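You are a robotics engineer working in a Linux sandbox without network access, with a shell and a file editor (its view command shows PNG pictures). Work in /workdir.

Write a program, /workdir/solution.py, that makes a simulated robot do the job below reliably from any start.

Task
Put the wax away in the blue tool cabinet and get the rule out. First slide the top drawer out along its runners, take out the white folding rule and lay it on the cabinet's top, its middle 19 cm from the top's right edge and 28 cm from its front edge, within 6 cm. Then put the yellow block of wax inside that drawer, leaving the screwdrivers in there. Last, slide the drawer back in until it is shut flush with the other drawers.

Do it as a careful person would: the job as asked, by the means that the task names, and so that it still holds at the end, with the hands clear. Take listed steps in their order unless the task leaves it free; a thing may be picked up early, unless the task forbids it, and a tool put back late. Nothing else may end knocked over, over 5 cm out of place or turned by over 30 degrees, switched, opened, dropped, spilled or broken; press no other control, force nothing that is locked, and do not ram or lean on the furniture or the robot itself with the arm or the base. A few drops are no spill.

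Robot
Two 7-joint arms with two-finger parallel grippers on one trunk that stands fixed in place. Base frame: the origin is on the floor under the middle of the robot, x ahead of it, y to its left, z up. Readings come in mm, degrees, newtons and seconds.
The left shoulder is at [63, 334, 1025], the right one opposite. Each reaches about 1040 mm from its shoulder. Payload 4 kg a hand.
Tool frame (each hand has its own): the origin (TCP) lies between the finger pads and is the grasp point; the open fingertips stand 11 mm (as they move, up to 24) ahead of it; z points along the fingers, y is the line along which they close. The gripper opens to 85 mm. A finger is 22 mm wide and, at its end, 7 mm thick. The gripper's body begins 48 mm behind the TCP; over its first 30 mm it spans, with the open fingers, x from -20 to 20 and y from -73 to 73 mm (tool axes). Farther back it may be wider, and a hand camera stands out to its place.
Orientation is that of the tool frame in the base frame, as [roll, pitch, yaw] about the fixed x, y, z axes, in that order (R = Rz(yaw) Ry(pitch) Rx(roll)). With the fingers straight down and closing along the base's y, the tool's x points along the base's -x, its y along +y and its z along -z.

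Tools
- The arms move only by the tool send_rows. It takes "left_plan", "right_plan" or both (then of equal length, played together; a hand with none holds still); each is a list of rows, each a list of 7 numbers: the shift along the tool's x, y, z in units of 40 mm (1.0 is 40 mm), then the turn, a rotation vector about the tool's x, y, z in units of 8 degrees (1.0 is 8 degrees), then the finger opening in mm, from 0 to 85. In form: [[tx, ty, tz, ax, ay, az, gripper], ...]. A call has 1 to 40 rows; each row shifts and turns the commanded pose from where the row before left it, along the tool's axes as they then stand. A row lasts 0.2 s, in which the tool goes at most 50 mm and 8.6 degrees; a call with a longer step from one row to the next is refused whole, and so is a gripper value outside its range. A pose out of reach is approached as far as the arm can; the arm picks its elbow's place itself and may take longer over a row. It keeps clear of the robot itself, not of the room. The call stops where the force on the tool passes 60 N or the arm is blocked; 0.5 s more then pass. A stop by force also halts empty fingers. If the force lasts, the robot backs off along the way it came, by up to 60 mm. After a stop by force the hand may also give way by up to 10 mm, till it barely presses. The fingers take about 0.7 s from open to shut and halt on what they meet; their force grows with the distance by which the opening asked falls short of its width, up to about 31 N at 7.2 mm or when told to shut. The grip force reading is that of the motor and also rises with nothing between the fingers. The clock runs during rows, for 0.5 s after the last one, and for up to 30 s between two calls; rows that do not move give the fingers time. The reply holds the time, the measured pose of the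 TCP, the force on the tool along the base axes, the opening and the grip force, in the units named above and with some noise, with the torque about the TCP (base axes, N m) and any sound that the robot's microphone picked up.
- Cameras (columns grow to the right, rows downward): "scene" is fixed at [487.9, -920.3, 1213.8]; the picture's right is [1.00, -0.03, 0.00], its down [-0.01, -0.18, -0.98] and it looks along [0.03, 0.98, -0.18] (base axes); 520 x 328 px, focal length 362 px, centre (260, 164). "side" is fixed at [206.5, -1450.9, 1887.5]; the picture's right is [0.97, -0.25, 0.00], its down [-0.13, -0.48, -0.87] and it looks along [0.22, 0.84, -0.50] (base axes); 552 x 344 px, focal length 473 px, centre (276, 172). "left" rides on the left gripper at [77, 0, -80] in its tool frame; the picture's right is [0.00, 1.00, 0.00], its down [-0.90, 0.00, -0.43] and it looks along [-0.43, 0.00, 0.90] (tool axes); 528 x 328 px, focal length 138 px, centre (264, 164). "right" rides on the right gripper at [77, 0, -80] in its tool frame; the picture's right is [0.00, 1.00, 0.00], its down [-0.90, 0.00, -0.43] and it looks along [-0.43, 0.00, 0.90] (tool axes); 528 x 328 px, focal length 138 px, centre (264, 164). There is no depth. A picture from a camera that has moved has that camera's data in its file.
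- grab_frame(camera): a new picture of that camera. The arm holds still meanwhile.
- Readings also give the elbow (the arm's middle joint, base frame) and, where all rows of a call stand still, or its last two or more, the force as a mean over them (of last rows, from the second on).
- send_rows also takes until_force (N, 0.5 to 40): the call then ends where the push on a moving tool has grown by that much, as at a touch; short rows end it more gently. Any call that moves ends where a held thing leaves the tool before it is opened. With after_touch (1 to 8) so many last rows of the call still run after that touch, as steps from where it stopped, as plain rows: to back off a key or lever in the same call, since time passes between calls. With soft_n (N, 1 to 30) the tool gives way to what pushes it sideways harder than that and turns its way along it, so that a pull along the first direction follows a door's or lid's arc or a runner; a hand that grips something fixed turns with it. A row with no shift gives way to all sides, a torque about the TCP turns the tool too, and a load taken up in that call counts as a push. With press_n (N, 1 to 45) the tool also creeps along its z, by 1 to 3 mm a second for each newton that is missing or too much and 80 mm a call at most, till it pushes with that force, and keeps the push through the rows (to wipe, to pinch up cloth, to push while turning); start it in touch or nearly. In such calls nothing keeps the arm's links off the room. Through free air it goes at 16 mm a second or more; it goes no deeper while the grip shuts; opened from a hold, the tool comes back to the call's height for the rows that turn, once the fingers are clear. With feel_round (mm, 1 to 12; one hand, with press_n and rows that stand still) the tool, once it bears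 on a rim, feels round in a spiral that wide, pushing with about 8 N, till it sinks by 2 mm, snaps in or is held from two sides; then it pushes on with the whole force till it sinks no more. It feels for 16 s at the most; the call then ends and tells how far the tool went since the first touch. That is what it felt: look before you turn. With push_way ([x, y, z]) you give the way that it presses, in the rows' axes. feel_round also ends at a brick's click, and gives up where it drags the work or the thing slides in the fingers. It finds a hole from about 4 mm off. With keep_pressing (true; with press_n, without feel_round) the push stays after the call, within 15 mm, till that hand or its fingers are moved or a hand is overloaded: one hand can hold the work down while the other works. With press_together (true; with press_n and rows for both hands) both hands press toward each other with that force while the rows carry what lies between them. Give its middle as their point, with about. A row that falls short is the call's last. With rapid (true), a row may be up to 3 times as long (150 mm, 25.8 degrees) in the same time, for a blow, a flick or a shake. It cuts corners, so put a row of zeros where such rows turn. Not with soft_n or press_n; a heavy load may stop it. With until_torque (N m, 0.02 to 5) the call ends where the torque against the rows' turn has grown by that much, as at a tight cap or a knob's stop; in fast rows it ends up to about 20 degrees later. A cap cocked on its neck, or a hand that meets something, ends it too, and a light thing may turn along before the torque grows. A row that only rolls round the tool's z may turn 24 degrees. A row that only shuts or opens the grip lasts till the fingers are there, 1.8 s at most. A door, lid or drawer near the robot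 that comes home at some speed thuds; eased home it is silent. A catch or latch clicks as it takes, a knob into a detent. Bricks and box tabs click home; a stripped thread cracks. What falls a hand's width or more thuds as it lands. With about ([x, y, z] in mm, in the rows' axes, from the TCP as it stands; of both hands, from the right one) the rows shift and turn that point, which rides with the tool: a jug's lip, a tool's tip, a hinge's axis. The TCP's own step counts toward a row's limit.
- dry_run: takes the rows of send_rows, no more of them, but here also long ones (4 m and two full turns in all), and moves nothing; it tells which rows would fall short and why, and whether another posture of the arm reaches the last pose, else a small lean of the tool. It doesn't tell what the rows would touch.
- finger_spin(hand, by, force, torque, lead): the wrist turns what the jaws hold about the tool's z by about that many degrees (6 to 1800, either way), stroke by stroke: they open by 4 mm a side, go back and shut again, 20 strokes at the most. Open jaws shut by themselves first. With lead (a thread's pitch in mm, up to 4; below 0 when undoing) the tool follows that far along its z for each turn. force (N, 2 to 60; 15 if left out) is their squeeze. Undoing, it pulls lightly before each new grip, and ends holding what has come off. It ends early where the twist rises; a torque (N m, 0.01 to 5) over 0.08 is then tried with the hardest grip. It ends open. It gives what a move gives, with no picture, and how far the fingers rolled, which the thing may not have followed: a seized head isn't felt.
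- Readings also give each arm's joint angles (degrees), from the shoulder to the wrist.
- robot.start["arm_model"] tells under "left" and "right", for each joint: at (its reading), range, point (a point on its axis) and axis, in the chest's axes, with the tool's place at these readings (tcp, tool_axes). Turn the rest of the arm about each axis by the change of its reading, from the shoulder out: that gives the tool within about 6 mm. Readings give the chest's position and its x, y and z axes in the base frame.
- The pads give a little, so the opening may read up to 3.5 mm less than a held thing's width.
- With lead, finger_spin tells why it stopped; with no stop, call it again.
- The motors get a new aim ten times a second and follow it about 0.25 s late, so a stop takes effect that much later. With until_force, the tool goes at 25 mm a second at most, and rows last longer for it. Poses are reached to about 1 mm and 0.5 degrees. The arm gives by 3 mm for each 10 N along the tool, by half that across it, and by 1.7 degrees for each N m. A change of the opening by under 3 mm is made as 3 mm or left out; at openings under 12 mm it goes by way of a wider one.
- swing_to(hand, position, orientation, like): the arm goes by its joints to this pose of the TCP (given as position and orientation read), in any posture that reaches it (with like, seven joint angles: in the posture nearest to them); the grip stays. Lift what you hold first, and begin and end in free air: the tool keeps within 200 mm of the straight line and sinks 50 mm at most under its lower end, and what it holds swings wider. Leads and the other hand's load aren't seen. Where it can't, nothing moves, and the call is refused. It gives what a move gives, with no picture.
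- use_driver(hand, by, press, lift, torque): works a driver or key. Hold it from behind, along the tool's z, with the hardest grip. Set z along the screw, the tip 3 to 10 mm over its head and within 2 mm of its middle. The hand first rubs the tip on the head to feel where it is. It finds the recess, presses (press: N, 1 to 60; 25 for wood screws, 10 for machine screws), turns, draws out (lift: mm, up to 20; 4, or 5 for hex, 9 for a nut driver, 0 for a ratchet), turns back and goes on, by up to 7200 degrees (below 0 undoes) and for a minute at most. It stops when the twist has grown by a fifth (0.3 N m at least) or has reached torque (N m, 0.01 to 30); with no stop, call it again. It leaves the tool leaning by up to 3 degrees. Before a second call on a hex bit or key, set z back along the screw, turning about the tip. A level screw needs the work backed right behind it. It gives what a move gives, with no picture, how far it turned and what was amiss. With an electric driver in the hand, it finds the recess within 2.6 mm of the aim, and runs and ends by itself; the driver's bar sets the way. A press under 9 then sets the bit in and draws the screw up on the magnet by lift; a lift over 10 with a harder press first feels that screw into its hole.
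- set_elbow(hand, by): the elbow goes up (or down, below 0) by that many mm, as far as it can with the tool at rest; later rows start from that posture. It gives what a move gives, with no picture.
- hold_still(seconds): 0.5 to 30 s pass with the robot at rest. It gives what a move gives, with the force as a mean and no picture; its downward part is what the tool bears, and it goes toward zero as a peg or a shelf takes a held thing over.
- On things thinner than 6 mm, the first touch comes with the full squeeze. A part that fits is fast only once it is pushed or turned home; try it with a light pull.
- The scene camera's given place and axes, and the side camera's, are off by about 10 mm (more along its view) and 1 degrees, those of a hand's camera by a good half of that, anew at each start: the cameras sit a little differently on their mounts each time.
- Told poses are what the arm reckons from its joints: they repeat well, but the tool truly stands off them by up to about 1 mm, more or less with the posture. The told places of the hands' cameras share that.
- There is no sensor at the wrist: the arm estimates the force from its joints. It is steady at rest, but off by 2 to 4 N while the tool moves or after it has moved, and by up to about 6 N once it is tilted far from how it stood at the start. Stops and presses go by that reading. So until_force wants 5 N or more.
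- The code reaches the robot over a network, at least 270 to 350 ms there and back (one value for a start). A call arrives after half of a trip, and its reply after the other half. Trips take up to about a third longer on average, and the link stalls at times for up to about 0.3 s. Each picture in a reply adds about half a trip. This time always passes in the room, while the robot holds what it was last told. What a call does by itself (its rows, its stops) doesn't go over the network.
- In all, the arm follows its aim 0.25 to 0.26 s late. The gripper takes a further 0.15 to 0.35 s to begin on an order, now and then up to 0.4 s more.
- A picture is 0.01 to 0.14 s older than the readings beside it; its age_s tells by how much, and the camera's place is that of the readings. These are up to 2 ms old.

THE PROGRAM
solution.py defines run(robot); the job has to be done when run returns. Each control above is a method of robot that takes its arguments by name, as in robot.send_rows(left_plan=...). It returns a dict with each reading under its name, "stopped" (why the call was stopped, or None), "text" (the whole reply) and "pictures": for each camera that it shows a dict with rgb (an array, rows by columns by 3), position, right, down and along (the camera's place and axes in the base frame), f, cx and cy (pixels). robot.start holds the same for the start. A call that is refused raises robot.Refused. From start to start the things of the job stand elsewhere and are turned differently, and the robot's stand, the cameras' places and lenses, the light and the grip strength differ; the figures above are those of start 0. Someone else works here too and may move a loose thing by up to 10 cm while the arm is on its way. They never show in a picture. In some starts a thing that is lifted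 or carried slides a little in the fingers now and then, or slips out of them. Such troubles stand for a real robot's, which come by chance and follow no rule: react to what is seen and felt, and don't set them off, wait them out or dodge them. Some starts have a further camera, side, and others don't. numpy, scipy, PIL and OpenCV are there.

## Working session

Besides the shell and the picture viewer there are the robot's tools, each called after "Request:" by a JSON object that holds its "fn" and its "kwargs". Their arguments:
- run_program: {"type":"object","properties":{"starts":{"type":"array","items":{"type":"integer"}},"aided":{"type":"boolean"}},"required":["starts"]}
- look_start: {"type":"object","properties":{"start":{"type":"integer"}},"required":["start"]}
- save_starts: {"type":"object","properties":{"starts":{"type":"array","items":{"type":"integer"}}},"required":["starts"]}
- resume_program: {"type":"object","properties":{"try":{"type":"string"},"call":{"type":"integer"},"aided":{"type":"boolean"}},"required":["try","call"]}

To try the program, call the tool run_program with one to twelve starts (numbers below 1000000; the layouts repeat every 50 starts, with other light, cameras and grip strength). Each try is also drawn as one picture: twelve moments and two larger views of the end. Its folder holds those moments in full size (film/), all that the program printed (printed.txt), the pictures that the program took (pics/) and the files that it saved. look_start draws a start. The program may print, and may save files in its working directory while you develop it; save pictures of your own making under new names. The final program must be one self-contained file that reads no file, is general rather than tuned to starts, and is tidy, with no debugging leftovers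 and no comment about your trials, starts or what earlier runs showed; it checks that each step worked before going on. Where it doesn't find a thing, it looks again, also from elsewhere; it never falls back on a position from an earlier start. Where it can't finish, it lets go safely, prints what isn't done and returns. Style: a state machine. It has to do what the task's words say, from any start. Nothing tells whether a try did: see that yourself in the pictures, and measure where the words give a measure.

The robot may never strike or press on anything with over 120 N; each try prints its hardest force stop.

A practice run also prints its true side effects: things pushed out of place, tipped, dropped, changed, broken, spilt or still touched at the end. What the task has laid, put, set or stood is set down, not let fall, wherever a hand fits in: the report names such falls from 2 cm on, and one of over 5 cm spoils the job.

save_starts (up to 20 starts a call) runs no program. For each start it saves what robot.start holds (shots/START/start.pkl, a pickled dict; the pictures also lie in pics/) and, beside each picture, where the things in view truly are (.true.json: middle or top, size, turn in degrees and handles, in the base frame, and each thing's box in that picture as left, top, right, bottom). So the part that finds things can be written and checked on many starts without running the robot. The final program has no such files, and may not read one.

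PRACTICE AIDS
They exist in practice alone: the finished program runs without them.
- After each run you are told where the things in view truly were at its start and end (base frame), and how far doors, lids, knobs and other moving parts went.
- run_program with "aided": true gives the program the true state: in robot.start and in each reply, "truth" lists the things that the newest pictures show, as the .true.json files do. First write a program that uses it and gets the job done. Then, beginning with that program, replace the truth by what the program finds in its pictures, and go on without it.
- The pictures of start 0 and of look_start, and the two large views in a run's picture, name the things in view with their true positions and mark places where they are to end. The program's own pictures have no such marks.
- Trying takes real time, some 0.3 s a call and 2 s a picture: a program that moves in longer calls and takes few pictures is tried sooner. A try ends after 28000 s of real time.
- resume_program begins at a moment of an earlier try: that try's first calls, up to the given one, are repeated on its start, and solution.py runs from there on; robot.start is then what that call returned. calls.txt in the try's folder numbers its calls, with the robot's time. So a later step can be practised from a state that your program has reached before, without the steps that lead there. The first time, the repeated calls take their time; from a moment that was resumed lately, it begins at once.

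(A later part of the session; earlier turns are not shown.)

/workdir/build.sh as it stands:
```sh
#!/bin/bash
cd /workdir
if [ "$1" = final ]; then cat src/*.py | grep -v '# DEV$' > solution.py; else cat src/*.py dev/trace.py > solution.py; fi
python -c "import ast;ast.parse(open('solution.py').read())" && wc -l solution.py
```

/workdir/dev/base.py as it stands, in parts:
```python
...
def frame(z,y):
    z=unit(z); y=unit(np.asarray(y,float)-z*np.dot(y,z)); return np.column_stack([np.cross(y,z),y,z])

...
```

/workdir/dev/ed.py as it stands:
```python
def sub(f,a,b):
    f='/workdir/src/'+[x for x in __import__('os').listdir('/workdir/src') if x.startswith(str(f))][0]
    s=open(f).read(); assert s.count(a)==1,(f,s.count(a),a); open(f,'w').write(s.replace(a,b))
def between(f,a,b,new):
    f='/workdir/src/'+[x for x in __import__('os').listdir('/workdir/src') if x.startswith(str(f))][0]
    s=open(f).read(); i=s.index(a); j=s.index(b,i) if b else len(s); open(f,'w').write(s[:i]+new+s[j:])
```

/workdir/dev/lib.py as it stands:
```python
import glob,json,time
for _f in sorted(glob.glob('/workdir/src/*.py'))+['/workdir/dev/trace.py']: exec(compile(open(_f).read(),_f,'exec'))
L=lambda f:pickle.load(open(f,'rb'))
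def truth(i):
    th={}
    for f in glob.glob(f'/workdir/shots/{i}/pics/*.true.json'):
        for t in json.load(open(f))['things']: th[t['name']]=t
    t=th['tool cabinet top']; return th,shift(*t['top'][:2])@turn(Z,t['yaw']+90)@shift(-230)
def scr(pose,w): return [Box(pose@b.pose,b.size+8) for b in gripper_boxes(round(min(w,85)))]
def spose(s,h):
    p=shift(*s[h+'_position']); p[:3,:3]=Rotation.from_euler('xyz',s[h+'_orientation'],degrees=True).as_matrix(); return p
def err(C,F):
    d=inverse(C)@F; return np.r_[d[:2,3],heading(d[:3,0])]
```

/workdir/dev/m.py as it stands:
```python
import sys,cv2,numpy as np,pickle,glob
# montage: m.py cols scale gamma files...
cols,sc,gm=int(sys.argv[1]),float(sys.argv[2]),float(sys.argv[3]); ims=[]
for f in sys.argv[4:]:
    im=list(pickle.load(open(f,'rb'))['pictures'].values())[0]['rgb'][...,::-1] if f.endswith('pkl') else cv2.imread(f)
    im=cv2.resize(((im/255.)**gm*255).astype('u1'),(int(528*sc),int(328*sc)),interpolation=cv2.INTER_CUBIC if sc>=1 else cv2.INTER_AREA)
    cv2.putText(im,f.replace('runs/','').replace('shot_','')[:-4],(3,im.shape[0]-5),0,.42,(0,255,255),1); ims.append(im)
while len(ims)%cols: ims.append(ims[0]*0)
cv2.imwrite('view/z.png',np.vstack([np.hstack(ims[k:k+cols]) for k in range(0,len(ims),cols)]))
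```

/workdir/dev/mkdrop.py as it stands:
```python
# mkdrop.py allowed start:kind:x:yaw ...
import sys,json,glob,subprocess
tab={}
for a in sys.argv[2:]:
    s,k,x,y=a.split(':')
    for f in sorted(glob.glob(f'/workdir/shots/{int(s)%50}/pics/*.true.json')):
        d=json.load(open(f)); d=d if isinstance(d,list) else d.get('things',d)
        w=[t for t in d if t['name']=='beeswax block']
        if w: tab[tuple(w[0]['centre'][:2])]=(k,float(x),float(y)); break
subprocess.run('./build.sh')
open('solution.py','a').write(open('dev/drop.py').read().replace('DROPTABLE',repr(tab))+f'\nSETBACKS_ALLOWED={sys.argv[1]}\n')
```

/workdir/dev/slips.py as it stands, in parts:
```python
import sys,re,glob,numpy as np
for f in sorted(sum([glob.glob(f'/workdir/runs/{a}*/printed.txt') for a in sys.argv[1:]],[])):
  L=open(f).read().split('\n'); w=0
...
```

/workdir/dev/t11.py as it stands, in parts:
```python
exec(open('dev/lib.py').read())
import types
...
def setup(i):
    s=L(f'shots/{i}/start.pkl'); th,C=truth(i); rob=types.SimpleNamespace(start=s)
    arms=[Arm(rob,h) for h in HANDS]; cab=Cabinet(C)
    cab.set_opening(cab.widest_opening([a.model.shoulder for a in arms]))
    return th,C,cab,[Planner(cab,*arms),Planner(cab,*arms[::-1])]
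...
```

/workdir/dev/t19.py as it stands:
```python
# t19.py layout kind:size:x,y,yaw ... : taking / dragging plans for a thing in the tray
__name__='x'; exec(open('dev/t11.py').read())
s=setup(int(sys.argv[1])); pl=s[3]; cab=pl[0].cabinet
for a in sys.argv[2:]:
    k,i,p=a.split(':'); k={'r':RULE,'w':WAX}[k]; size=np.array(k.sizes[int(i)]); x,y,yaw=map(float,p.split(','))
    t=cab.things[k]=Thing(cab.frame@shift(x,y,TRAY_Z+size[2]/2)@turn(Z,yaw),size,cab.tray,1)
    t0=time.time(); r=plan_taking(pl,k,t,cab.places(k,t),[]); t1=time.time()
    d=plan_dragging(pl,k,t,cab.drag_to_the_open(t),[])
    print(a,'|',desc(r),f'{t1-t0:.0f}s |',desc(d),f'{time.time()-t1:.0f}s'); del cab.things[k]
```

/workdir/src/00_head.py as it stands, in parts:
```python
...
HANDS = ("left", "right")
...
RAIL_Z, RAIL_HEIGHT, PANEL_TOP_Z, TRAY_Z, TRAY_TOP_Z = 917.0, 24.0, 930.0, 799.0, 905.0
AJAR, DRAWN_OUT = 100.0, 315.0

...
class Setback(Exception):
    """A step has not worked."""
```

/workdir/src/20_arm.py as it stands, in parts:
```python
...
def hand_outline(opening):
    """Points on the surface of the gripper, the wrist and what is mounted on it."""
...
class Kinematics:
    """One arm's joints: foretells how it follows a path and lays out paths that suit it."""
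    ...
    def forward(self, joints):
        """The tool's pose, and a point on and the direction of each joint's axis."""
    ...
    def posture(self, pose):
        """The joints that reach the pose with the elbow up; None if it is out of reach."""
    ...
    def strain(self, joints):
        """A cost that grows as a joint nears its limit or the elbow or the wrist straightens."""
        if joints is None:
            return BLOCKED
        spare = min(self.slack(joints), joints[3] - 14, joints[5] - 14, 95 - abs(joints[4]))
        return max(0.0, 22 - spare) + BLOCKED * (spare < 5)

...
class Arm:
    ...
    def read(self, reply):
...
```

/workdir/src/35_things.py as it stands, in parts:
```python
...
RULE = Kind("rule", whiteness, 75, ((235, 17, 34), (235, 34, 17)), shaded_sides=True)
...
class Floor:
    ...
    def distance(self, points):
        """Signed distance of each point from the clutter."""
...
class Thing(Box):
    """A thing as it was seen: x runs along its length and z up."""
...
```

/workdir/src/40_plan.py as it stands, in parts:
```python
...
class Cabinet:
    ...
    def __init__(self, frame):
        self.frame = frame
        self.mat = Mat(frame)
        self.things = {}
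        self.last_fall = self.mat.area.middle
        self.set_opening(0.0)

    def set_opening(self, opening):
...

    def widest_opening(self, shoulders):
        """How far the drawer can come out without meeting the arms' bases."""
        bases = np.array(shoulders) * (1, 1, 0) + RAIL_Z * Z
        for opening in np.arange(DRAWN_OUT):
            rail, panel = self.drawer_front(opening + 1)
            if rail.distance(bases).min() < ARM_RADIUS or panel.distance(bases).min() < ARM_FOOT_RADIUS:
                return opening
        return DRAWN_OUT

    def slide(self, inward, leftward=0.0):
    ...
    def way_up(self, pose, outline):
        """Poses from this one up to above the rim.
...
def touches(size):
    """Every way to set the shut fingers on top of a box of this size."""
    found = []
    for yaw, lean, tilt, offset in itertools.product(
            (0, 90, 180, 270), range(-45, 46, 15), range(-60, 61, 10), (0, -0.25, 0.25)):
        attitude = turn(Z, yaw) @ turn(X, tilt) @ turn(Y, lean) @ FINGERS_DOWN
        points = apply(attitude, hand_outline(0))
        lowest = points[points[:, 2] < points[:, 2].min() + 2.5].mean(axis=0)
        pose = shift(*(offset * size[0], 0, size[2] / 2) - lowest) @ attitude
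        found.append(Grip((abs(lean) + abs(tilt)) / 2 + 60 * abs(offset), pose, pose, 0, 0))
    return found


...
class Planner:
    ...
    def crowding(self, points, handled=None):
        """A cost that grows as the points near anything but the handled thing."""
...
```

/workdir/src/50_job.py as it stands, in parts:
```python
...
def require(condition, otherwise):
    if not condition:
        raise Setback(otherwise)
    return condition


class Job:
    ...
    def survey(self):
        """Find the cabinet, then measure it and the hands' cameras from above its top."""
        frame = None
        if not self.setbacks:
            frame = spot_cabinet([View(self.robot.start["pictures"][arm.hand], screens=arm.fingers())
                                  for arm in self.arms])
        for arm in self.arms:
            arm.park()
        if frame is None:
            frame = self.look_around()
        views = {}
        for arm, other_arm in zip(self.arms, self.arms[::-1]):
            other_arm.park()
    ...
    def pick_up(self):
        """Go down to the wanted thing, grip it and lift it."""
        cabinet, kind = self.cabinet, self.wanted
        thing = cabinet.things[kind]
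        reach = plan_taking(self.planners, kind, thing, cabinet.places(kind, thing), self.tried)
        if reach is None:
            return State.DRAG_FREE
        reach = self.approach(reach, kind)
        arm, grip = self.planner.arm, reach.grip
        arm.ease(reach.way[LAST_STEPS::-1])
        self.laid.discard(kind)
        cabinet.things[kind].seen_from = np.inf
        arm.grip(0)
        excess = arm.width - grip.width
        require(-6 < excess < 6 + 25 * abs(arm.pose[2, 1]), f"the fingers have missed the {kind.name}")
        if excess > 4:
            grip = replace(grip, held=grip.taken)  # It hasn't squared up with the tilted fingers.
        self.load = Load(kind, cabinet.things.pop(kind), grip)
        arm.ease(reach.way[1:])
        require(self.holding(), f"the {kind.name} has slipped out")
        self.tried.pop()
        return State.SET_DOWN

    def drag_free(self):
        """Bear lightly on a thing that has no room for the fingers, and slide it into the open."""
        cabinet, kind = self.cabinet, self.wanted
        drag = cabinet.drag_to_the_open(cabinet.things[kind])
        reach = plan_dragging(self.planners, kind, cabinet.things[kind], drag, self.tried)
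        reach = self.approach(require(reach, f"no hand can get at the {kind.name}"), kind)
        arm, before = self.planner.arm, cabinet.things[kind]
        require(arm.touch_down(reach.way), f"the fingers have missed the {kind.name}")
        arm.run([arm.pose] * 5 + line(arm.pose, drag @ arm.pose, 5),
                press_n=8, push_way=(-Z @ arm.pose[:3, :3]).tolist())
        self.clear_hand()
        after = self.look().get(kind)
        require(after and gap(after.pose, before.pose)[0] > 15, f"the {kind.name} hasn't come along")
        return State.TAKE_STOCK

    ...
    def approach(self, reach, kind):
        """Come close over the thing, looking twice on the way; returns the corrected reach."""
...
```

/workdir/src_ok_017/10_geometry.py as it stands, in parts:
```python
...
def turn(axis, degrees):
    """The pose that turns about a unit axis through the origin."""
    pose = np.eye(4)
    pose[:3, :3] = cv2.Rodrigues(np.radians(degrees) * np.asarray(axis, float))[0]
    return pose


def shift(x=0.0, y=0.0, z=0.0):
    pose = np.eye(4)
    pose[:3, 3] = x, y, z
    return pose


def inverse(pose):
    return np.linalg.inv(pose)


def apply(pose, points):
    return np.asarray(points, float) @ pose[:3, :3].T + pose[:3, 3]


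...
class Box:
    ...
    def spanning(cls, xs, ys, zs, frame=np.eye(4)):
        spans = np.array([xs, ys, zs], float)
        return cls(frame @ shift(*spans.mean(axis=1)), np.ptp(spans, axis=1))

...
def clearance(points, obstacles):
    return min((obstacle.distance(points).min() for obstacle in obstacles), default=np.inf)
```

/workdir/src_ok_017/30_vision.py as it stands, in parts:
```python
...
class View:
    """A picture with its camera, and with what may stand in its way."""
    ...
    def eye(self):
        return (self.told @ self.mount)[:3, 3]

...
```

```bash
cd /workdir && cat > /tmp/d.py <<'E'
__name__='x'; exec(open('dev/t11.py').read())
pl=setup(int(sys.argv[1]))[3]; cab=pl[0].cabinet; size=np.array(RULE.sizes[0])
t=cab.things[RULE]=Thing(cab.frame@shift(55,-113,816)@turn(Z,99),size,cab.tray,1)
rows=[]
for g in touches(size):
    pose=t.pose@g.taken; P=apply(pose,hand_outline(0)); c=clearance(P,cab.parts)
    if c>1:
        for p in pl:
            m=p.arm.model; q=m.posture(pose); way=cab.way_up(pose,hand_outline(0)); q2=m.posture(way[-1])
            rows.append((m.strain(q)+m.strain(q2),p.arm.hand,round(c),pose[:3,2]*10,q,q2,round(p.crowding(P,RULE))))
rows.sort(key=first); print(len(rows))
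for r in rows[:8]: print(*r)
E
python /tmp/d.py 1; python /tmp/d.py 23
```

```text
0
0
```

```bash
cd /workdir && python - <<'E'
exec(open('dev/ed.py').read())
sub(40,"range(-45, 46, 15), range(-60, 61, 10), (0, -0.25, 0.25)","range(-45, 46, 15), range(-50, 51, 10), (0, -0.25, 0.25)")
sub(40,'''    def widest_opening(self, shoulders):
        """How far the drawer can come out without meeting the arms' bases."""''','''    def widest_opening(self, shoulders):
        """How far toward the wanted opening the drawer can come without meeting the arms' bases."""''')
sub(40,"np.arange(DRAWN_OUT)","np.arange(self.wanted_opening)")
sub(40,"        return DRAWN_OUT\n","        return self.wanted_opening\n")
sub(40,"        self.set_opening(0.0)\n","        self.wanted_opening = DRAWN_OUT\n        self.set_opening(0.0)\n")
sub("00","AJAR, DRAWN_OUT = 100.0, 315.0","AJAR, DRAWN_OUT, FULL_TRAVEL = 100.0, 315.0, 370.0")
sub(50,'''        reach = self.approach(require(reach, f"no hand can get at the {kind.name}"), kind)
''','''        if reach is None:
            cabinet.wanted_opening = FULL_TRAVEL
            raise Setback(f"no hand can get at the {kind.name}")
        reach = self.approach(reach, kind)
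''')
E
./build.sh; OMP_NUM_THREADS=1 python dev/t19.py 1 r:0:30,-113,99 r:1:40,-113,99 r:0:40,-30,90 w:0:45,-50,0; python - <<'E'
__name__='x'; exec(open('/workdir/dev/t11.py').read())
for i in (0,1,2,3,7,23,27):
    th,C,cab,pl=setup(i); cab.wanted_opening=370; print(i,C[:2,3],cab.widest_opening([p.arm.model.shoulder for p in pl]))
E
python dev/m.py 2 1.4 1 start0/pics/000_side.png start0/pics/000_scene.png;  python dev/mkdrop.py 20 23:rule:-50:80 12:drag:20:0 19:drag:20:0
```

```text
1660 solution.py
r:0:30,-113,99 | r c245/g106 o45 r579 l(-44,-8) roll69 aside-132 7s | NONE 2s
r:1:40,-113,99 | NONE 1s | l c187/g35 o0 r533 l(27,-30) roll-48 aside-61 2s
r:0:40,-30,90 | NONE 5s | NONE 2s
w:0:45,-50,0 | NONE 1s | NONE 3s
0 [488. 100.] 340
1 [488. 100.] 341
2 [488. 150.] 341
3 [488. 200.] 340
7 [538. 100.] 370
23 [588.  50.] 370
27 [ 522.4 -239.4] 370
1660 solution.py
```

View /workdir/view/z.png

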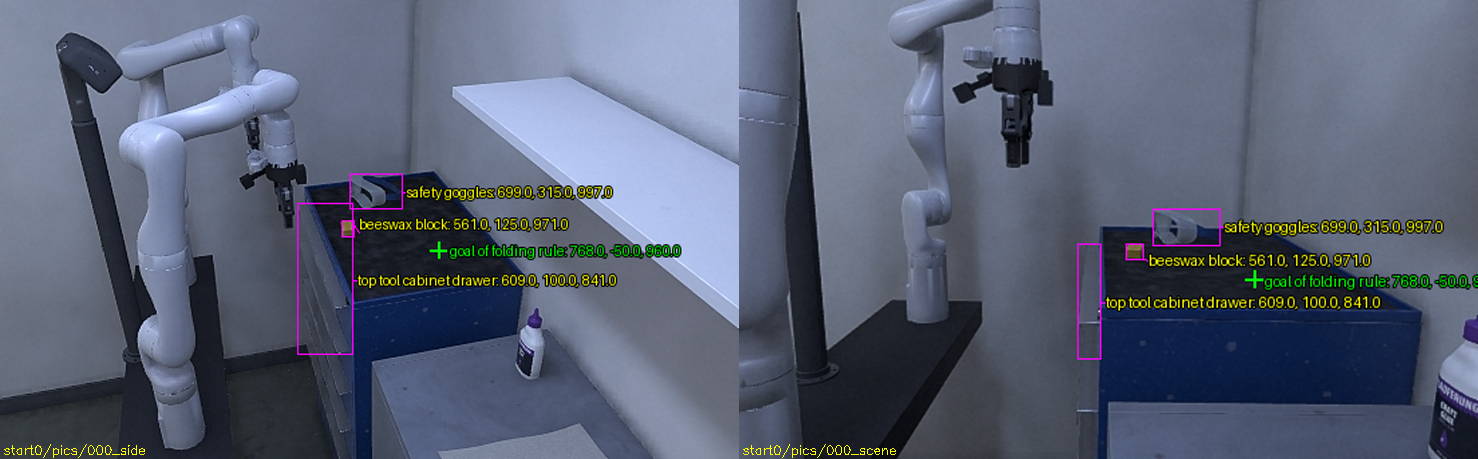

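```bash
cd /workdir && ls shots/*/pics/000_side.png | wc -l; python dev/m.py 4 0.7 0.8 $(ls -v shots/*/pics/000_side.png | head -20)
```

```text
30
```

View /workdir/view/z.png

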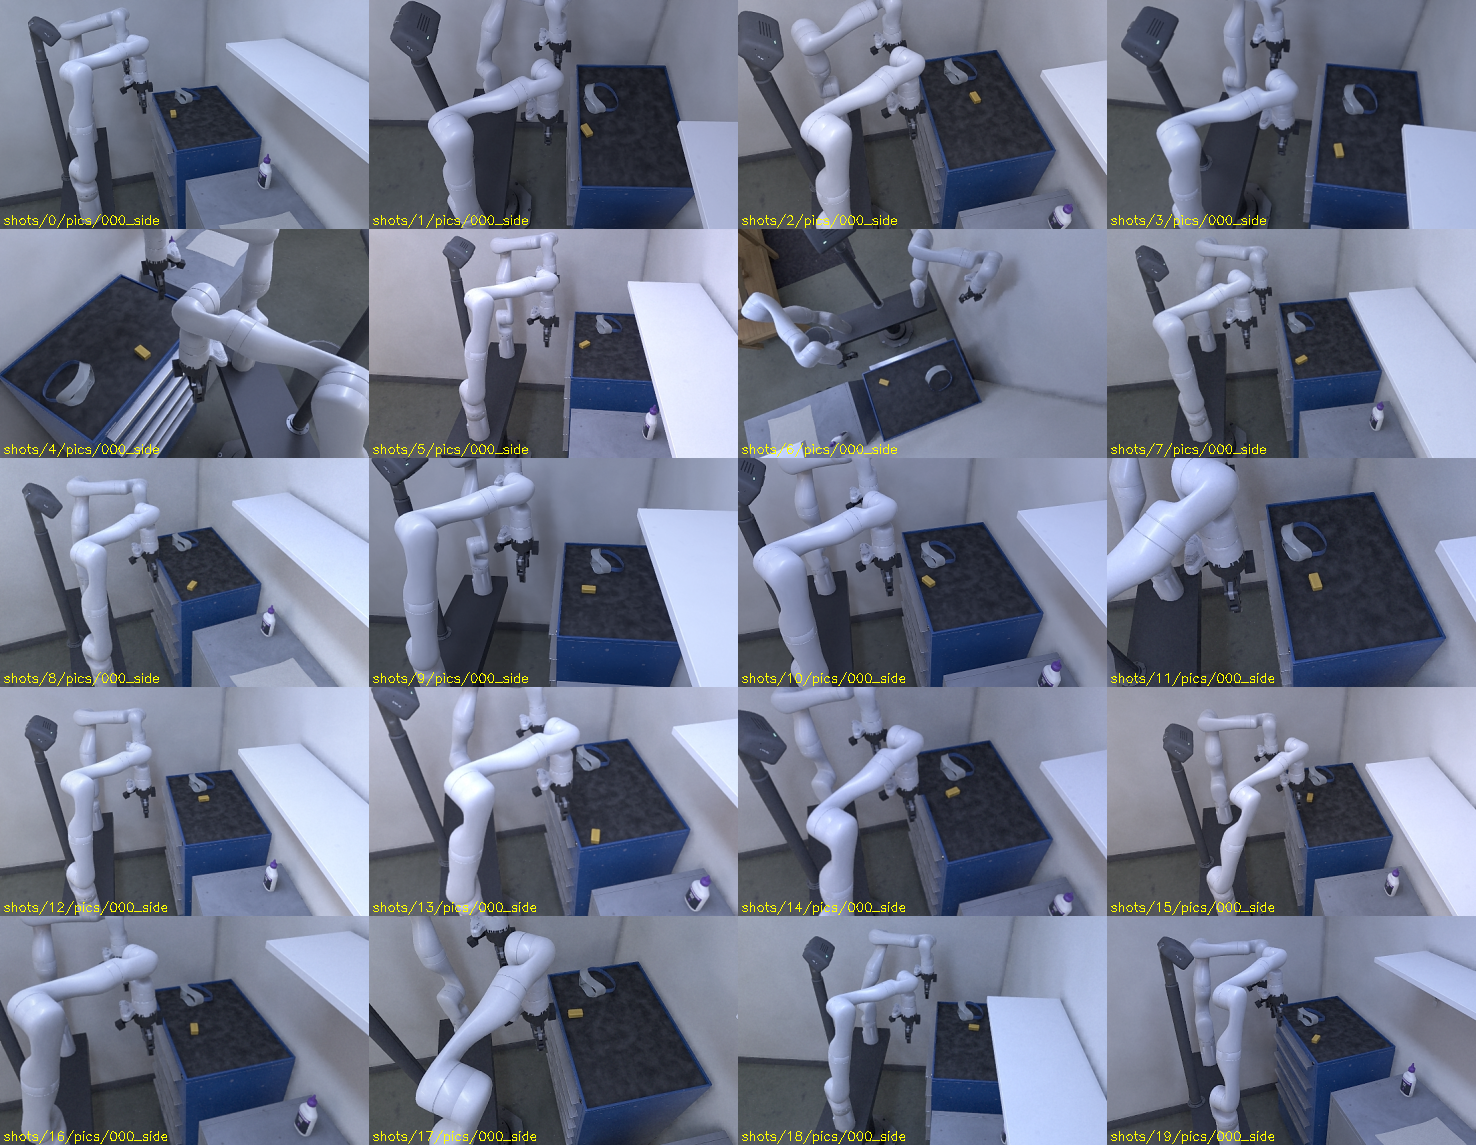

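```bash
cd /workdir && cat > /tmp/sh.py <<'E'
exec(open('dev/lib.py').read())
import re
W,H=1476/4,1145/5
pts={0:(227,44),1:(678,123),2:(1042,70),3:(1402,125),5:(628,283),7:(1349,293),8:(234,502),9:(638,510),10:(1018,512),12:(239,750),15:(1366,765),18:(987,997),19:(1375,958)}
A=np.zeros((3,3));b=np.zeros(3);rays=[]
for i,(u,v) in pts.items():
    pic=L(f'shots/{i}/start.pkl')['pictures']['side']; h,w=pic['rgb'].shape[:2]; th,C=truth(i)
    u=(u-W*(i%4))*w/W; v=(v-H*(i//4))*h/H; V=View(pic); T=inverse(C)@V.told
    d=T[:3,:3]@np.r_[(np.array([u,v])-V.centre)/V.focal,1]; d/=np.linalg.norm(d); P=np.eye(3)-np.outer(d,d); A+=P;b+=P@T[:3,3];rays.append((P,T[:3,3]))
c=np.linalg.solve(A,b); print(c,[round(np.linalg.norm(P@(c-o))) for P,o in rays])
res=[]
for d in sorted(glob.glob('runs/01[5-7]*')+glob.glob('runs/022*')+glob.glob('runs/011*')):
    i=int(d.split('start')[1])%50; s=L(f'shots/{i}/start.pkl'); th,C=truth(i); M={h[0]:Kinematics(s,h) for h in HANDS}
    shelf=Box.spanning((c[0],500),(-2000,c[1]),(c[2]-28,c[2]),C); best=(1e9,)
    for l in open(d+'/printed.txt'):
        m=re.match(r'    \S+ (\w) (\S+) .* q (\S+)',l)
        if m:
            tool,P,_=M[m[1]].forward(np.array(m[3].split(','),float)); S=np.vstack([np.linspace(P[3],P[5],8),np.linspace(P[5],tool[:3,3],8)])
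            best=min(best,(round(shelf.distance(S).min()),d[5:],m[2]))
    res.append(best)
print(sorted(res)[:8])
E
python /tmp/sh.py
```

```text
[ 206.2 -404.5 1504.5] [14, 1, 3, 9, 4, 7, 2, 6, 9, 7, 11, 5, 9]
[(159, '016_start77', '__init__<__init__'), (180, '015_start154', '__init__<__init__'), (186, '022_start254', '_drop_run<park'), (187, '011_start4', 'park<survey'), (188, '011_start27', 'park<survey'), (189, '017_start204', 'park<survey'), (192, '017_start127', 'park<survey'), (192, '022_start177', '_drop_run<park')]
```

Request:
{"fn": "run_program", "kwargs": {"starts": [73,62,69], "aided": true}}

```text
start 73: the program ran to its end; ended at 407 s after 122 calls; force stops 0; side effects: none; picture: runs/023_start73/film.png
truly, at the start (base frame, mm): top tool cabinet drawer middle [709.0, 50.0, 841.0], slid to 0.0 (shut 0.0, open 375.0); tool cabinet top top [818.0, 50.0, 960.0], turned -90.0 degrees; beeswax block middle [664.0, -44.0, 971.0], turned -64.0 degrees
truly, at the end (base frame, mm): top tool cabinet drawer middle [709.0, 50.0, 841.0], slid to -0.0 (shut 0.0, open 375.0); folding rule middle [875.0, -97.0, 968.0], turned -149.0 degrees; tool cabinet top top [818.0, 50.0, 960.0], turned -90.0 degrees; beeswax block middle [757.0, -53.0, 810.0], turned -89.0 degrees
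truly, parts that move: top tool cabinet drawer slides from 0 (shut) to 375 (open) mm: 0 at the start, 0 to 312 on the way, -0 at the end; second tool cabinet drawer slides from 0 (shut) to 375 (open) mm: 0 at the start, 0 to 0 on the way, 0 at the end; third tool cabinet drawer slides from 0 (shut) to 375 (open) mm: 0 at the start, 0 to 0 on the way, 0 at the end

start 62: the program ran to its end; ended at 391 s after 109 calls; force stops 0; side effects: none; picture: runs/023_start62/film.png
truly, at the start (base frame, mm): top tool cabinet drawer middle [659.0, 150.0, 841.0], slid to 0.0 (shut 0.0, open 375.0); tool cabinet top top [768.0, 150.0, 960.0], turned -90.0 degrees; beeswax block middle [726.0, 186.0, 971.0], turned 3.0 degrees; safety goggles middle [749.0, 341.0, 997.0], turned -75.0 degrees
truly, at the end (base frame, mm): top tool cabinet drawer middle [659.0, 150.0, 841.0], slid to -0.0 (shut 0.0, open 375.0); folding rule middle [819.0, 1.0, 977.0], turned 0.0 degrees; tool cabinet top top [768.0, 150.0, 960.0], turned -90.0 degrees; beeswax block middle [710.0, 51.0, 810.0], turned 15.0 degrees; safety goggles middle [749.0, 341.0, 997.0], turned -75.0 degrees
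truly, parts that move: top tool cabinet drawer slides from 0 (shut) to 375 (open) mm: 0 at the start, 0 to 315.7 on the way, -0 at the end; second tool cabinet drawer slides from 0 (shut) to 375 (open) mm: 0 at the start, 0 to 0 on the way, 0 at the end; third tool cabinet drawer slides from 0 (shut) to 375 (open) mm: 0 at the start, 0 to 0 on the way, 0 at the end

start 69: the program ran to its end; ended at 521 s after 144 calls; force stops 0; side effects: none; picture: runs/023_start69/film.png
truly, at the start (base frame, mm): top tool cabinet drawer middle [659.0, 150.0, 841.0], slid to 0.0 (shut 0.0, open 375.0); tool cabinet top top [768.0, 150.0, 960.0], turned -90.0 degrees; beeswax block middle [624.0, 22.0, 971.0], turned -135.0 degrees; safety goggles middle [692.0, 250.0, 997.0], turned -75.0 degrees
truly, at the end (base frame, mm): top tool cabinet drawer middle [659.0, 150.0, 841.0], slid to -0.0 (shut 0.0, open 375.0); folding rule middle [816.0, -1.0, 968.0], turned 135.0 degrees; tool cabinet top top [768.0, 150.0, 960.0], turned -90.0 degrees; beeswax block middle [738.0, 49.0, 810.0], turned -150.0 degrees; safety goggles middle [692.0, 250.0, 997.0], turned -75.0 degrees
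truly, parts that move: top tool cabinet drawer slides from 0 (shut) to 375 (open) mm: 0 at the start, 0 to 370.7 on the way, -0 at the end; second tool cabinet drawer slides from 0 (shut) to 375 (open) mm: 0 at the start, 0 to 0 on the way, 0 at the end; third tool cabinet drawer slides from 0 (shut) to 375 (open) mm: 0 at the start, 0 to 0 on the way, 0 at the end
```

```bash
cd /workdir && cp -r src src_ok_023 && ./build.sh final && wc -l solution.py && cat build.sh && sed -n 1,420p solution.py
```

```text
1608 solution.py
1608 solution.py
#!/bin/bash
cd /workdir
if [ "$1" = final ]; then cat src/*.py | grep -v '# DEV$' > solution.py; else cat src/*.py dev/trace.py > solution.py; fi
python -c "import ast;ast.parse(open('solution.py').read())" && wc -l solution.py
"""Fetch the folding rule from the tool cabinet's top drawer and put the wax away in it.

Lengths are in mm, angles in degrees and forces in N. Poses are 4x4 matrices in the base frame.
The cabinet's own frame stands on the floor under the middle of its top's front edge: x leads
into the cabinet, y to the left of someone facing it, and z up.
"""
import functools
import itertools
from dataclasses import dataclass, replace
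from enum import Enum, auto

import cv2
import numpy as np
from scipy import ndimage, optimize
from scipy.spatial import cKDTree
from scipy.spatial.transform import Rotation

HANDS = ("left", "right")
X, Y, Z = np.eye(3)

# The cabinet's top: a mat with a low rim round it.
TOP_WIDTH, TOP_DEPTH, TOP_UNDERSIDE_Z = 680.0, 460.0, 932.0
MAT_Z, RIM_Z, RIM_WIDTH = 960.0, 968.0, 12.0
RIM_SEEN_Z = (MAT_Z + RIM_Z) / 2
OVERHANG = 115.0

# The top drawer when it is shut: a pull rail, the front panel and the tray behind it.
RAIL_FRONT_X, PANEL_FRONT_X, PANEL_BACK_X, TRAY_FRONT_X, TRAY_BACK_X = -35.0, 2.0, 18.0, 26.0, 416.0
RAIL_LENGTH, PANEL_WIDTH, TRAY_WIDTH = 578.0, 628.0, 596.0
RAIL_Z, RAIL_HEIGHT, PANEL_TOP_Z, TRAY_Z, TRAY_TOP_Z = 917.0, 24.0, 930.0, 799.0, 905.0
AJAR, DRAWN_OUT, FULL_TRAVEL = 100.0, 315.0, 370.0

# Where the rule belongs, in the cabinet's frame, and how far from there it may be left.
RULE_GOAL = np.array([280.0, 190.0 - TOP_WIDTH / 2])
GOAL_TOLERANCE = 45.0

# The robot.
WRIST_LENGTH, PALM_Z = 310.0, -54.0
ARM_RADIUS, ARM_FOOT_RADIUS = 52.0, 59.5
PARK_BEARING, PARK_DISTANCE, PARK_Z = 30.0, 310.0, 1150.0
FINGER_WIDTH, FINGER_LINK_WIDTH = 22.0, 27.0
WIDE_OPEN, RAIL_OPENING = 85, 55

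# How much room the hand likes to have, how little it can do with, and the guarded last stretch.
AMPLE_ROOM, LEAST_ROOM = 18.0, 1.0
WAY_STEP, LAST_STEPS = 6.0, 6
LAST_STRETCH = WAY_STEP * LAST_STEPS
HOVER_Z, SURVEY_Z = 1008.0, 1170.0
CARRY_STEP, DRAG_LENGTH = 26.0, 70.0
SIDE_TILTS = (0, -12, 12, -21, 21, -28, 28)
SKEWS = (0, -18, 18, -30, 30)
RIGHTING_ROLL = 55
WIDE_MARGIN, NARROW_MARGIN, RELEASE_MARGIN = 44, 20, 13
BLOCKED = 1000.0
SETBACKS_ALLOWED = 20


class Setback(Exception):
    """A step has not worked."""


# ---------------------------------------------------------------------------- geometry

def turn(axis, degrees):
    """The pose that turns about a unit axis through the origin."""
    pose = np.eye(4)
    pose[:3, :3] = cv2.Rodrigues(np.radians(degrees) * np.asarray(axis, float))[0]
    return pose


def shift(x=0.0, y=0.0, z=0.0):
    pose = np.eye(4)
    pose[:3, 3] = x, y, z
    return pose


def inverse(pose):
    return np.linalg.inv(pose)


def apply(pose, points):
    return np.asarray(points, float) @ pose[:3, :3].T + pose[:3, 3]


def rotation_vector(matrix):
    return Rotation.from_matrix(matrix[:3, :3]).as_rotvec(degrees=True)


def heading(vector):
    return np.degrees(np.arctan2(vector[1], vector[0]))


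def gap(a, b):
    """Distance and angle between two poses."""
    step = inverse(a) @ b
    return np.linalg.norm(step[:3, 3]), np.linalg.norm(rotation_vector(step))


def line(a, b, step=30.0):
    """Evenly spaced poses on the straight way from a to b, without a."""
    distance, angle = gap(a, b)
    count = max(1, int(np.ceil(max(distance / step, angle / min(step / 3, 8.0)))))
    spin = rotation_vector(inverse(a) @ b)
    return [shift(*(b[:3, 3] - a[:3, 3]) * k / count) @ a @ turn(spin, k / count)
            for k in range(1, count + 1)]


def through(start, waypoints, step=30.0):
    """Poses along straight lines from the start through the waypoints."""
    return [pose for a, b in zip([start] + waypoints, waypoints) for pose in line(a, b, step)]


FINGERS_DOWN = turn(X, 180)
CUBE = np.array(list(itertools.product((-0.5, 0.5), repeat=3)))


@dataclass
class Box:
    pose: np.ndarray
    size: np.ndarray

    @classmethod
    def spanning(cls, xs, ys, zs, frame=np.eye(4)):
        spans = np.array([xs, ys, zs], float)
        return cls(frame @ shift(*spans.mean(axis=1)), np.ptp(spans, axis=1))

    @property
    def middle(self):
        return self.pose[:3, 3]

    def corners(self):
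        return apply(self.pose, CUBE * self.size)

    def surface(self, spacing=12.0):
        """A grid of points on the faces."""
        axes = [np.linspace(-0.5, 0.5, int(np.ceil(s / spacing)) + 1) for s in self.size]
        grid = np.stack(np.meshgrid(*axes), axis=-1).reshape(-1, 3)
        return apply(self.pose, grid[np.abs(grid).max(axis=1) > 0.499] * self.size)

    def distance(self, points):
        """Signed distance of each point from the box."""
        over = np.abs((points - self.middle) @ self.pose[:3, :3]) - self.size / 2
        over = np.ascontiguousarray(np.moveaxis(over, -1, 0))
        return np.linalg.norm(np.maximum(over, 0), axis=0) + np.minimum(over.max(axis=0), 0)

    def hides(self, eye, points):
        """Whether the box stands between the eye and each of the points."""
        start = (eye - self.middle) @ self.pose[:3, :3]
        rays = (points - eye) @ self.pose[:3, :3] + 1e-9
        near, far = (-self.size / 2 - start) / rays, (self.size / 2 - start) / rays
        enter, leave = np.minimum(near, far).max(axis=-1), np.maximum(near, far).min(axis=-1)
        return (enter < leave) & (enter < 1) & (leave > 0)


def clearance(points, obstacles):
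    return min((obstacle.distance(points).min() for obstacle in obstacles), default=np.inf)


# ---------------------------------------------------------------------------- the arms

PALM = Box.spanning((-20, 20), (-38, 38), (-100, -55))
WRIST_FITTINGS = [Box.spanning((-58, -35), (-20, 20), (-125, -80)),
                  Box.spanning((60, 97), (-15, 15), (-120, -78)),
                  Box.spanning((35, 80), (-48, 48), (-170, -135))]


def finger_swing(opening):
    """How far a finger's links have swung in, in radians."""
    return np.arcsin(37 / 57.5) - np.arcsin((opening / 2 - 5.5) / 57.5)


def fingertip_reach(opening):
    """How far the fingertips stand ahead of the TCP."""
    return 57.5 * np.cos(np.arcsin(37 / 57.5) - finger_swing(opening)) - 33


def finger_links(opening):
    """For each link of the fingers: its two ends in the tool's y and z, its thickness and width."""
    tip, half, swing = fingertip_reach(opening), opening / 2, finger_swing(opening)
    knuckle = (30.6 + 31.8 * np.cos(swing - 0.13), -83.5 + 31.8 * np.sin(swing - 0.13))
    links = [((half + 4, tip - 4), (half + 4, tip - 38), 8, FINGER_WIDTH),
             ((half + 8, tip - 43), (half + 25.5, tip - 51), 13, FINGER_LINK_WIDTH),
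             ((half + 25, tip - 51), knuckle, 15, FINGER_LINK_WIDTH),
             (knuckle, (30.6, -83.5), 15, FINGER_LINK_WIDTH),
             ((13, -77), (half + 7.5, tip - 45), 12, 40)]
    return [(np.multiply(a, (side, 1)), np.multiply(b, (side, 1)), thickness, width)
            for side in (-1, 1) for a, b, thickness, width in links]


def gripper_boxes(opening):
    """The palm and the fingers' links, in the tool frame."""
    return [PALM] + [Box(shift(0, *(a + b) / 2) @ turn(X, heading(b - a)),
                         np.array([width, np.linalg.norm(b - a) + thickness, thickness]))
                     for a, b, thickness, width in finger_links(opening)]


@functools.lru_cache(maxsize=None)
def hand_outline(opening):
    """Points on the surface of the gripper, the wrist and what is mounted on it."""
    fingers = [(x, y + np.sign(y) * thickness / 2 * np.sin(angle), z + thickness / 2 * np.cos(angle))
               for a, b, thickness, width in finger_links(opening) for y, z in np.linspace(a, b, 4)
               for x in (-width / 2, width / 2) for angle in np.linspace(0, np.pi, 7)]
    barrel = [(radius * np.cos(angle), radius * np.sin(angle), z)
              for angle in np.radians(np.arange(0, 360, 22.5))
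              for z in np.arange(-350, -84, 12) for radius in [np.interp(z, (-300, -200), (56, 40))]]
    return np.vstack([fingers, barrel] + [box.surface(14) for box in [PALM] + WRIST_FITTINGS])


class Kinematics:
    """One arm's joints: foretells how it follows a path and lays out paths that suit it."""

    def __init__(self, start, hand):
        model = start["arm_model"][hand]
        chest = shift(*start["chest position"])
        chest[:3, :3] = np.transpose(start["chest axes"])
        self.side = 1 if hand == "left" else -1
        self.rest = np.array(model["at"])
        self.low, self.high = np.transpose(model["range"])
        self.points = apply(chest, model["point"])
        self.axes = np.array(model["axis"]) @ chest[:3, :3].T
        self.axes /= np.linalg.norm(self.axes, axis=1, keepdims=True)
        self.tool = chest @ shift(*model["tcp"])
        self.tool[:3, :3] = Rotation.from_matrix(
            chest[:3, :3] @ np.transpose(model["tool_axes"])).as_matrix()
        self.shoulder = np.array([*self.points[0, :2], self.points[1, 2]])
        self.limbs = np.linalg.norm(np.diff(self.points[1::2], axis=0), axis=1)

    def forward(self, joints):
        """The tool's pose, and a point on and the direction of each joint's axis."""
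        pose, points, axes = np.eye(4), [], []
        for point, axis, angle in zip(self.points, self.axes, joints - self.rest):
            points.append(apply(pose, point))
            axes.append(pose[:3, :3] @ axis)
            link = turn(axis, angle)
            link[:3, 3] = point - link[:3, :3] @ point
            pose = pose @ link
        return pose @ self.tool, np.array(points), np.array(axes)

    def step(self, joints, pose, rounds=8):
        """The joints after the least motion that reaches the pose; None if there is none."""
        for _ in range(rounds):
            tool, points, axes = self.forward(joints)
            error = np.r_[(pose[:3, 3] - tool[:3, 3]) / 300,
                          cv2.Rodrigues(pose[:3, :3] @ tool[:3, :3].T)[0].ravel()]
            if np.abs(error).max() < 3e-3:
                return joints
            jacobian = np.vstack([np.cross(axes, tool[:3, 3] - points).T / 300, axes.T])
            move = jacobian.T @ np.linalg.solve(jacobian @ jacobian.T + 1e-3 * np.eye(6), error)
            move *= min(1.0, 0.4 / np.abs(move).max())
            joints = np.clip(joints + np.degrees(move), self.low, self.high)
        return None

    def follow(self, joints, path):
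        """The joints at the end of a path; None if the arm would fall short on it."""
        for pose in path:
            if joints is not None:
                joints = self.step(joints, pose)
        return joints

    def within_span(self, pose):
        """Whether the upper arm and the forearm can bring the wrist to where the pose needs it."""
        span = np.linalg.norm(apply(pose, -WRIST_LENGTH * Z) - self.shoulder)
        return np.ptp(self.limbs) < span < self.limbs.sum()

    def posture(self, pose):
        """The joints that reach the pose with the elbow up; None if it is out of reach."""
        if not self.within_span(pose):
            return None
        wrist = apply(pose, -WRIST_LENGTH * Z) - self.shoulder
        span, (upper, fore) = np.linalg.norm(wrist), self.limbs
        elbow = np.arccos((span ** 2 - upper ** 2 - fore ** 2) / (2 * upper * fore))
        lean = np.arccos(wrist[2] / span) - np.arcsin(fore * np.sin(elbow) / span)
        joints = np.array([heading(wrist) * np.sign(self.axes[0, 2]), np.degrees(lean), 0,
                           np.degrees(elbow), 0, 0, 0])
        tool, _, axes = self.forward(joints)
        basis = np.column_stack([np.cross(axes[5], axes[4]), axes[5], axes[4]])
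        rest = basis.T @ pose[:3, :3] @ tool[:3, :3].T @ basis
        side = 1.0 if rest[0, 2] >= 0 else -1.0
        joints[4] = heading(side * rest[:2, 2])
        joints[5] = side * np.degrees(np.arccos(np.clip(rest[2, 2], -1, 1)))
        joints[6] = heading(side * rest[2, :2] * (-1, 1)) * np.sign(axes[6] @ axes[4])
        return self.step(joints, pose) if self.slack(joints) > -5 else None

    def slack(self, joints):
        """How far the joints are from their nearest limit."""
        if joints is None:
            return -np.inf
        return min((joints - self.low).min(), (self.high - joints).min())

    def strain(self, joints):
        """A cost that grows as a joint nears its limit or the elbow or the wrist straightens."""
        if joints is None:
            return BLOCKED
        spare = min(self.slack(joints), joints[3] - 14, joints[5] - 14, 95 - abs(joints[4]))
        return max(0.0, 22 - spare) + BLOCKED * (spare < 5)

    def to_polar(self, pose):
        """Bearing, distance and height seen from the shoulder; the tool's lean and its roll."""
        offset = pose[:3, 3] - self.shoulder
        local = turn(Z, -heading(offset)) @ pose
        axis = np.cross(-Z, local[:3, 2])
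        lean = axis / max(np.linalg.norm(axis), 1e-9) * np.degrees(
            np.arctan2(np.linalg.norm(axis), -local[2, 2]))
        roll = heading((turn(lean, -1) @ local)[:3, 0])
        return np.array([heading(offset), np.hypot(*offset[:2]), pose[2, 3], *lean[:2], roll])

    def from_polar(self, polar):
        bearing, distance, height, lean_x, lean_y, roll = polar
        return (shift(*self.shoulder[:2]) @ turn(Z, bearing) @ shift(distance, 0, height)
                @ turn((lean_x, lean_y, 0), 1) @ turn(Z, roll) @ FINGERS_DOWN)

    def arc(self, pose, joints, goal, step=40.0):
        """Poses on a way round the shoulder to the goal that doesn't wind up the wrist."""
        first, last = self.to_polar(pose), self.to_polar(goal)
        first[5] += 360 * round((-self.side * joints[6] - first[5]) / 360)
        knots = [self.from_polar(polar) for polar in np.linspace(first, last, 9)]
        distance, angle = np.max([gap(a, b) for a, b in zip(knots, knots[1:])], axis=0)
        count = max(1, int(np.ceil(8 * max(distance, 5.5 * angle) / step)))
        return [self.from_polar(polar) for polar in np.linspace(first, last, count + 1)[1:]]

    def viewpoint(self, spot, roll):
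        """A pose at or toward the spot, with the fingers as nearly down as the reach allows."""
        bearing, distance, height = self.to_polar(shift(*spot) @ FINGERS_DOWN)[:3]
        poses = [self.from_polar([bearing, np.clip(distance, 300, 760), height, 0, -lean, roll])
                 for lean in range(0, 55, 5)]
        return min(poses, key=lambda pose: max(self.strain(self.posture(pose)), 8))

    def parked_bulk(self):
        """The room that the arm takes up when it is parked."""
        frame = shift(*self.shoulder[:2]) @ turn(Z, self.side * PARK_BEARING)
        return [Box.spanning((-50, 50), (-55, 55), (700, 1520), frame),
                Box.spanning((-70, PARK_DISTANCE + 70), (-100, 100), (PARK_Z - 20, 1520), frame)]


class Arm:
    """Moves one arm and keeps its newest readings."""

    def __init__(self, robot, hand):
        self.robot, self.hand = robot, hand
        self.model = Kinematics(robot.start, hand)
        self.read(robot.start)
        self.opening = WIDE_OPEN
        self.mount = np.eye(4)

    def read(self, reply):
        self.pose = shift(*reply[f"{self.hand}_position"])
        self.pose[:3, :3] = Rotation.from_euler(
            "xyz", reply[f"{self.hand}_orientation"], degrees=True).as_matrix()
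        self.joints = np.array(reply[f"{self.hand}_joint angles"])
        self.force = np.array(reply[f"{self.hand}_ft_force"])
        self.width = reply[f"{self.hand}_width"]
        return reply

    def send(self, path, **options):
        """Run through the poses; returns why the arm stopped early, or None."""
        rows, path = [], through(self.pose, path, 48.0)
        for before, after in zip([self.pose] + path, path):
            step = inverse(before) @ after
            rows.append(np.r_[step[:3, 3] / 40, rotation_vector(step) / 8, self.opening].tolist())
        for first in range(0, len(rows), 40):
            plan = {f"{self.hand}_plan": rows[first:first + 40]}
            reply = self.read(self.robot.send_rows(**plan, **options))
            if reply["stopped"]:
                return reply["stopped"]
            if "out of reach" in reply["text"]:
                raise Setback(f"the {self.hand} arm fell short")
        return None

    def run(self, path, **options):
        """Run through the poses, which is to happen without a stop."""
        stopped = self.send(path, **options)
        if stopped:
            raise Setback(stopped)

    def move(self, pose, step=30.0, **options):
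        self.run(line(self.pose, pose, step), **options)

    def ease(self, waypoints):
        """Go slowly through the waypoints, where the hand is to touch nothing."""
        self.run(through(self.pose, waypoints, 10), until_force=14)

    def touch_down(self, way):
        """Go down the last stretch of a way till the hand bears on something; tells whether it does."""
        path = through(self.pose, way[LAST_STEPS::-1] + [shift(z=-8) @ way[0]], 3.1)
        return self.send(path, until_force=7) is not None

    def pause(self):
        self.read(self.robot.hold_still(seconds=0.5))

    def settle(self, pose):
        """Make up for what a long move has missed."""
        distance, angle = gap(self.pose, pose)
        if distance > 1.5 or angle > 0.8:
            self.move(pose)

    def travel(self, pose):
        self.run(self.model.arc(self.pose, self.joints, pose))
        self.settle(pose)

    def swing(self, pose):
        """Go to a pose nearby by the joints, into the posture with the elbow up."""
        like = self.model.posture(pose)
        if like is None:
            raise Setback(f"the {self.hand} arm has no posture for its next pose")
        angles = Rotation.from_matrix(pose[:3, :3]).as_euler("xyz", degrees=True)
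        reply = self.read(self.robot.swing_to(hand=self.hand, position=pose[:3, 3].tolist(),
                                              orientation=angles.tolist(), like=like.tolist()))
        if reply["stopped"]:
            raise Setback(reply["stopped"])

    def raise_elbow(self):
        """Bring the elbow back up if it has wandered off to one side."""
        upright = self.model.posture(self.pose)
        if upright is not None:
            now, best = [self.model.forward(joints)[1][3] for joints in (self.joints, upright)]
            if np.linalg.norm(now - best) > 90:
                self.read(self.robot.set_elbow(hand=self.hand, by=best[2] - now[2] + 20))

    def flip_wrist(self, near):
        """Bend the wrist the other way, up in the air near that pose."""
```

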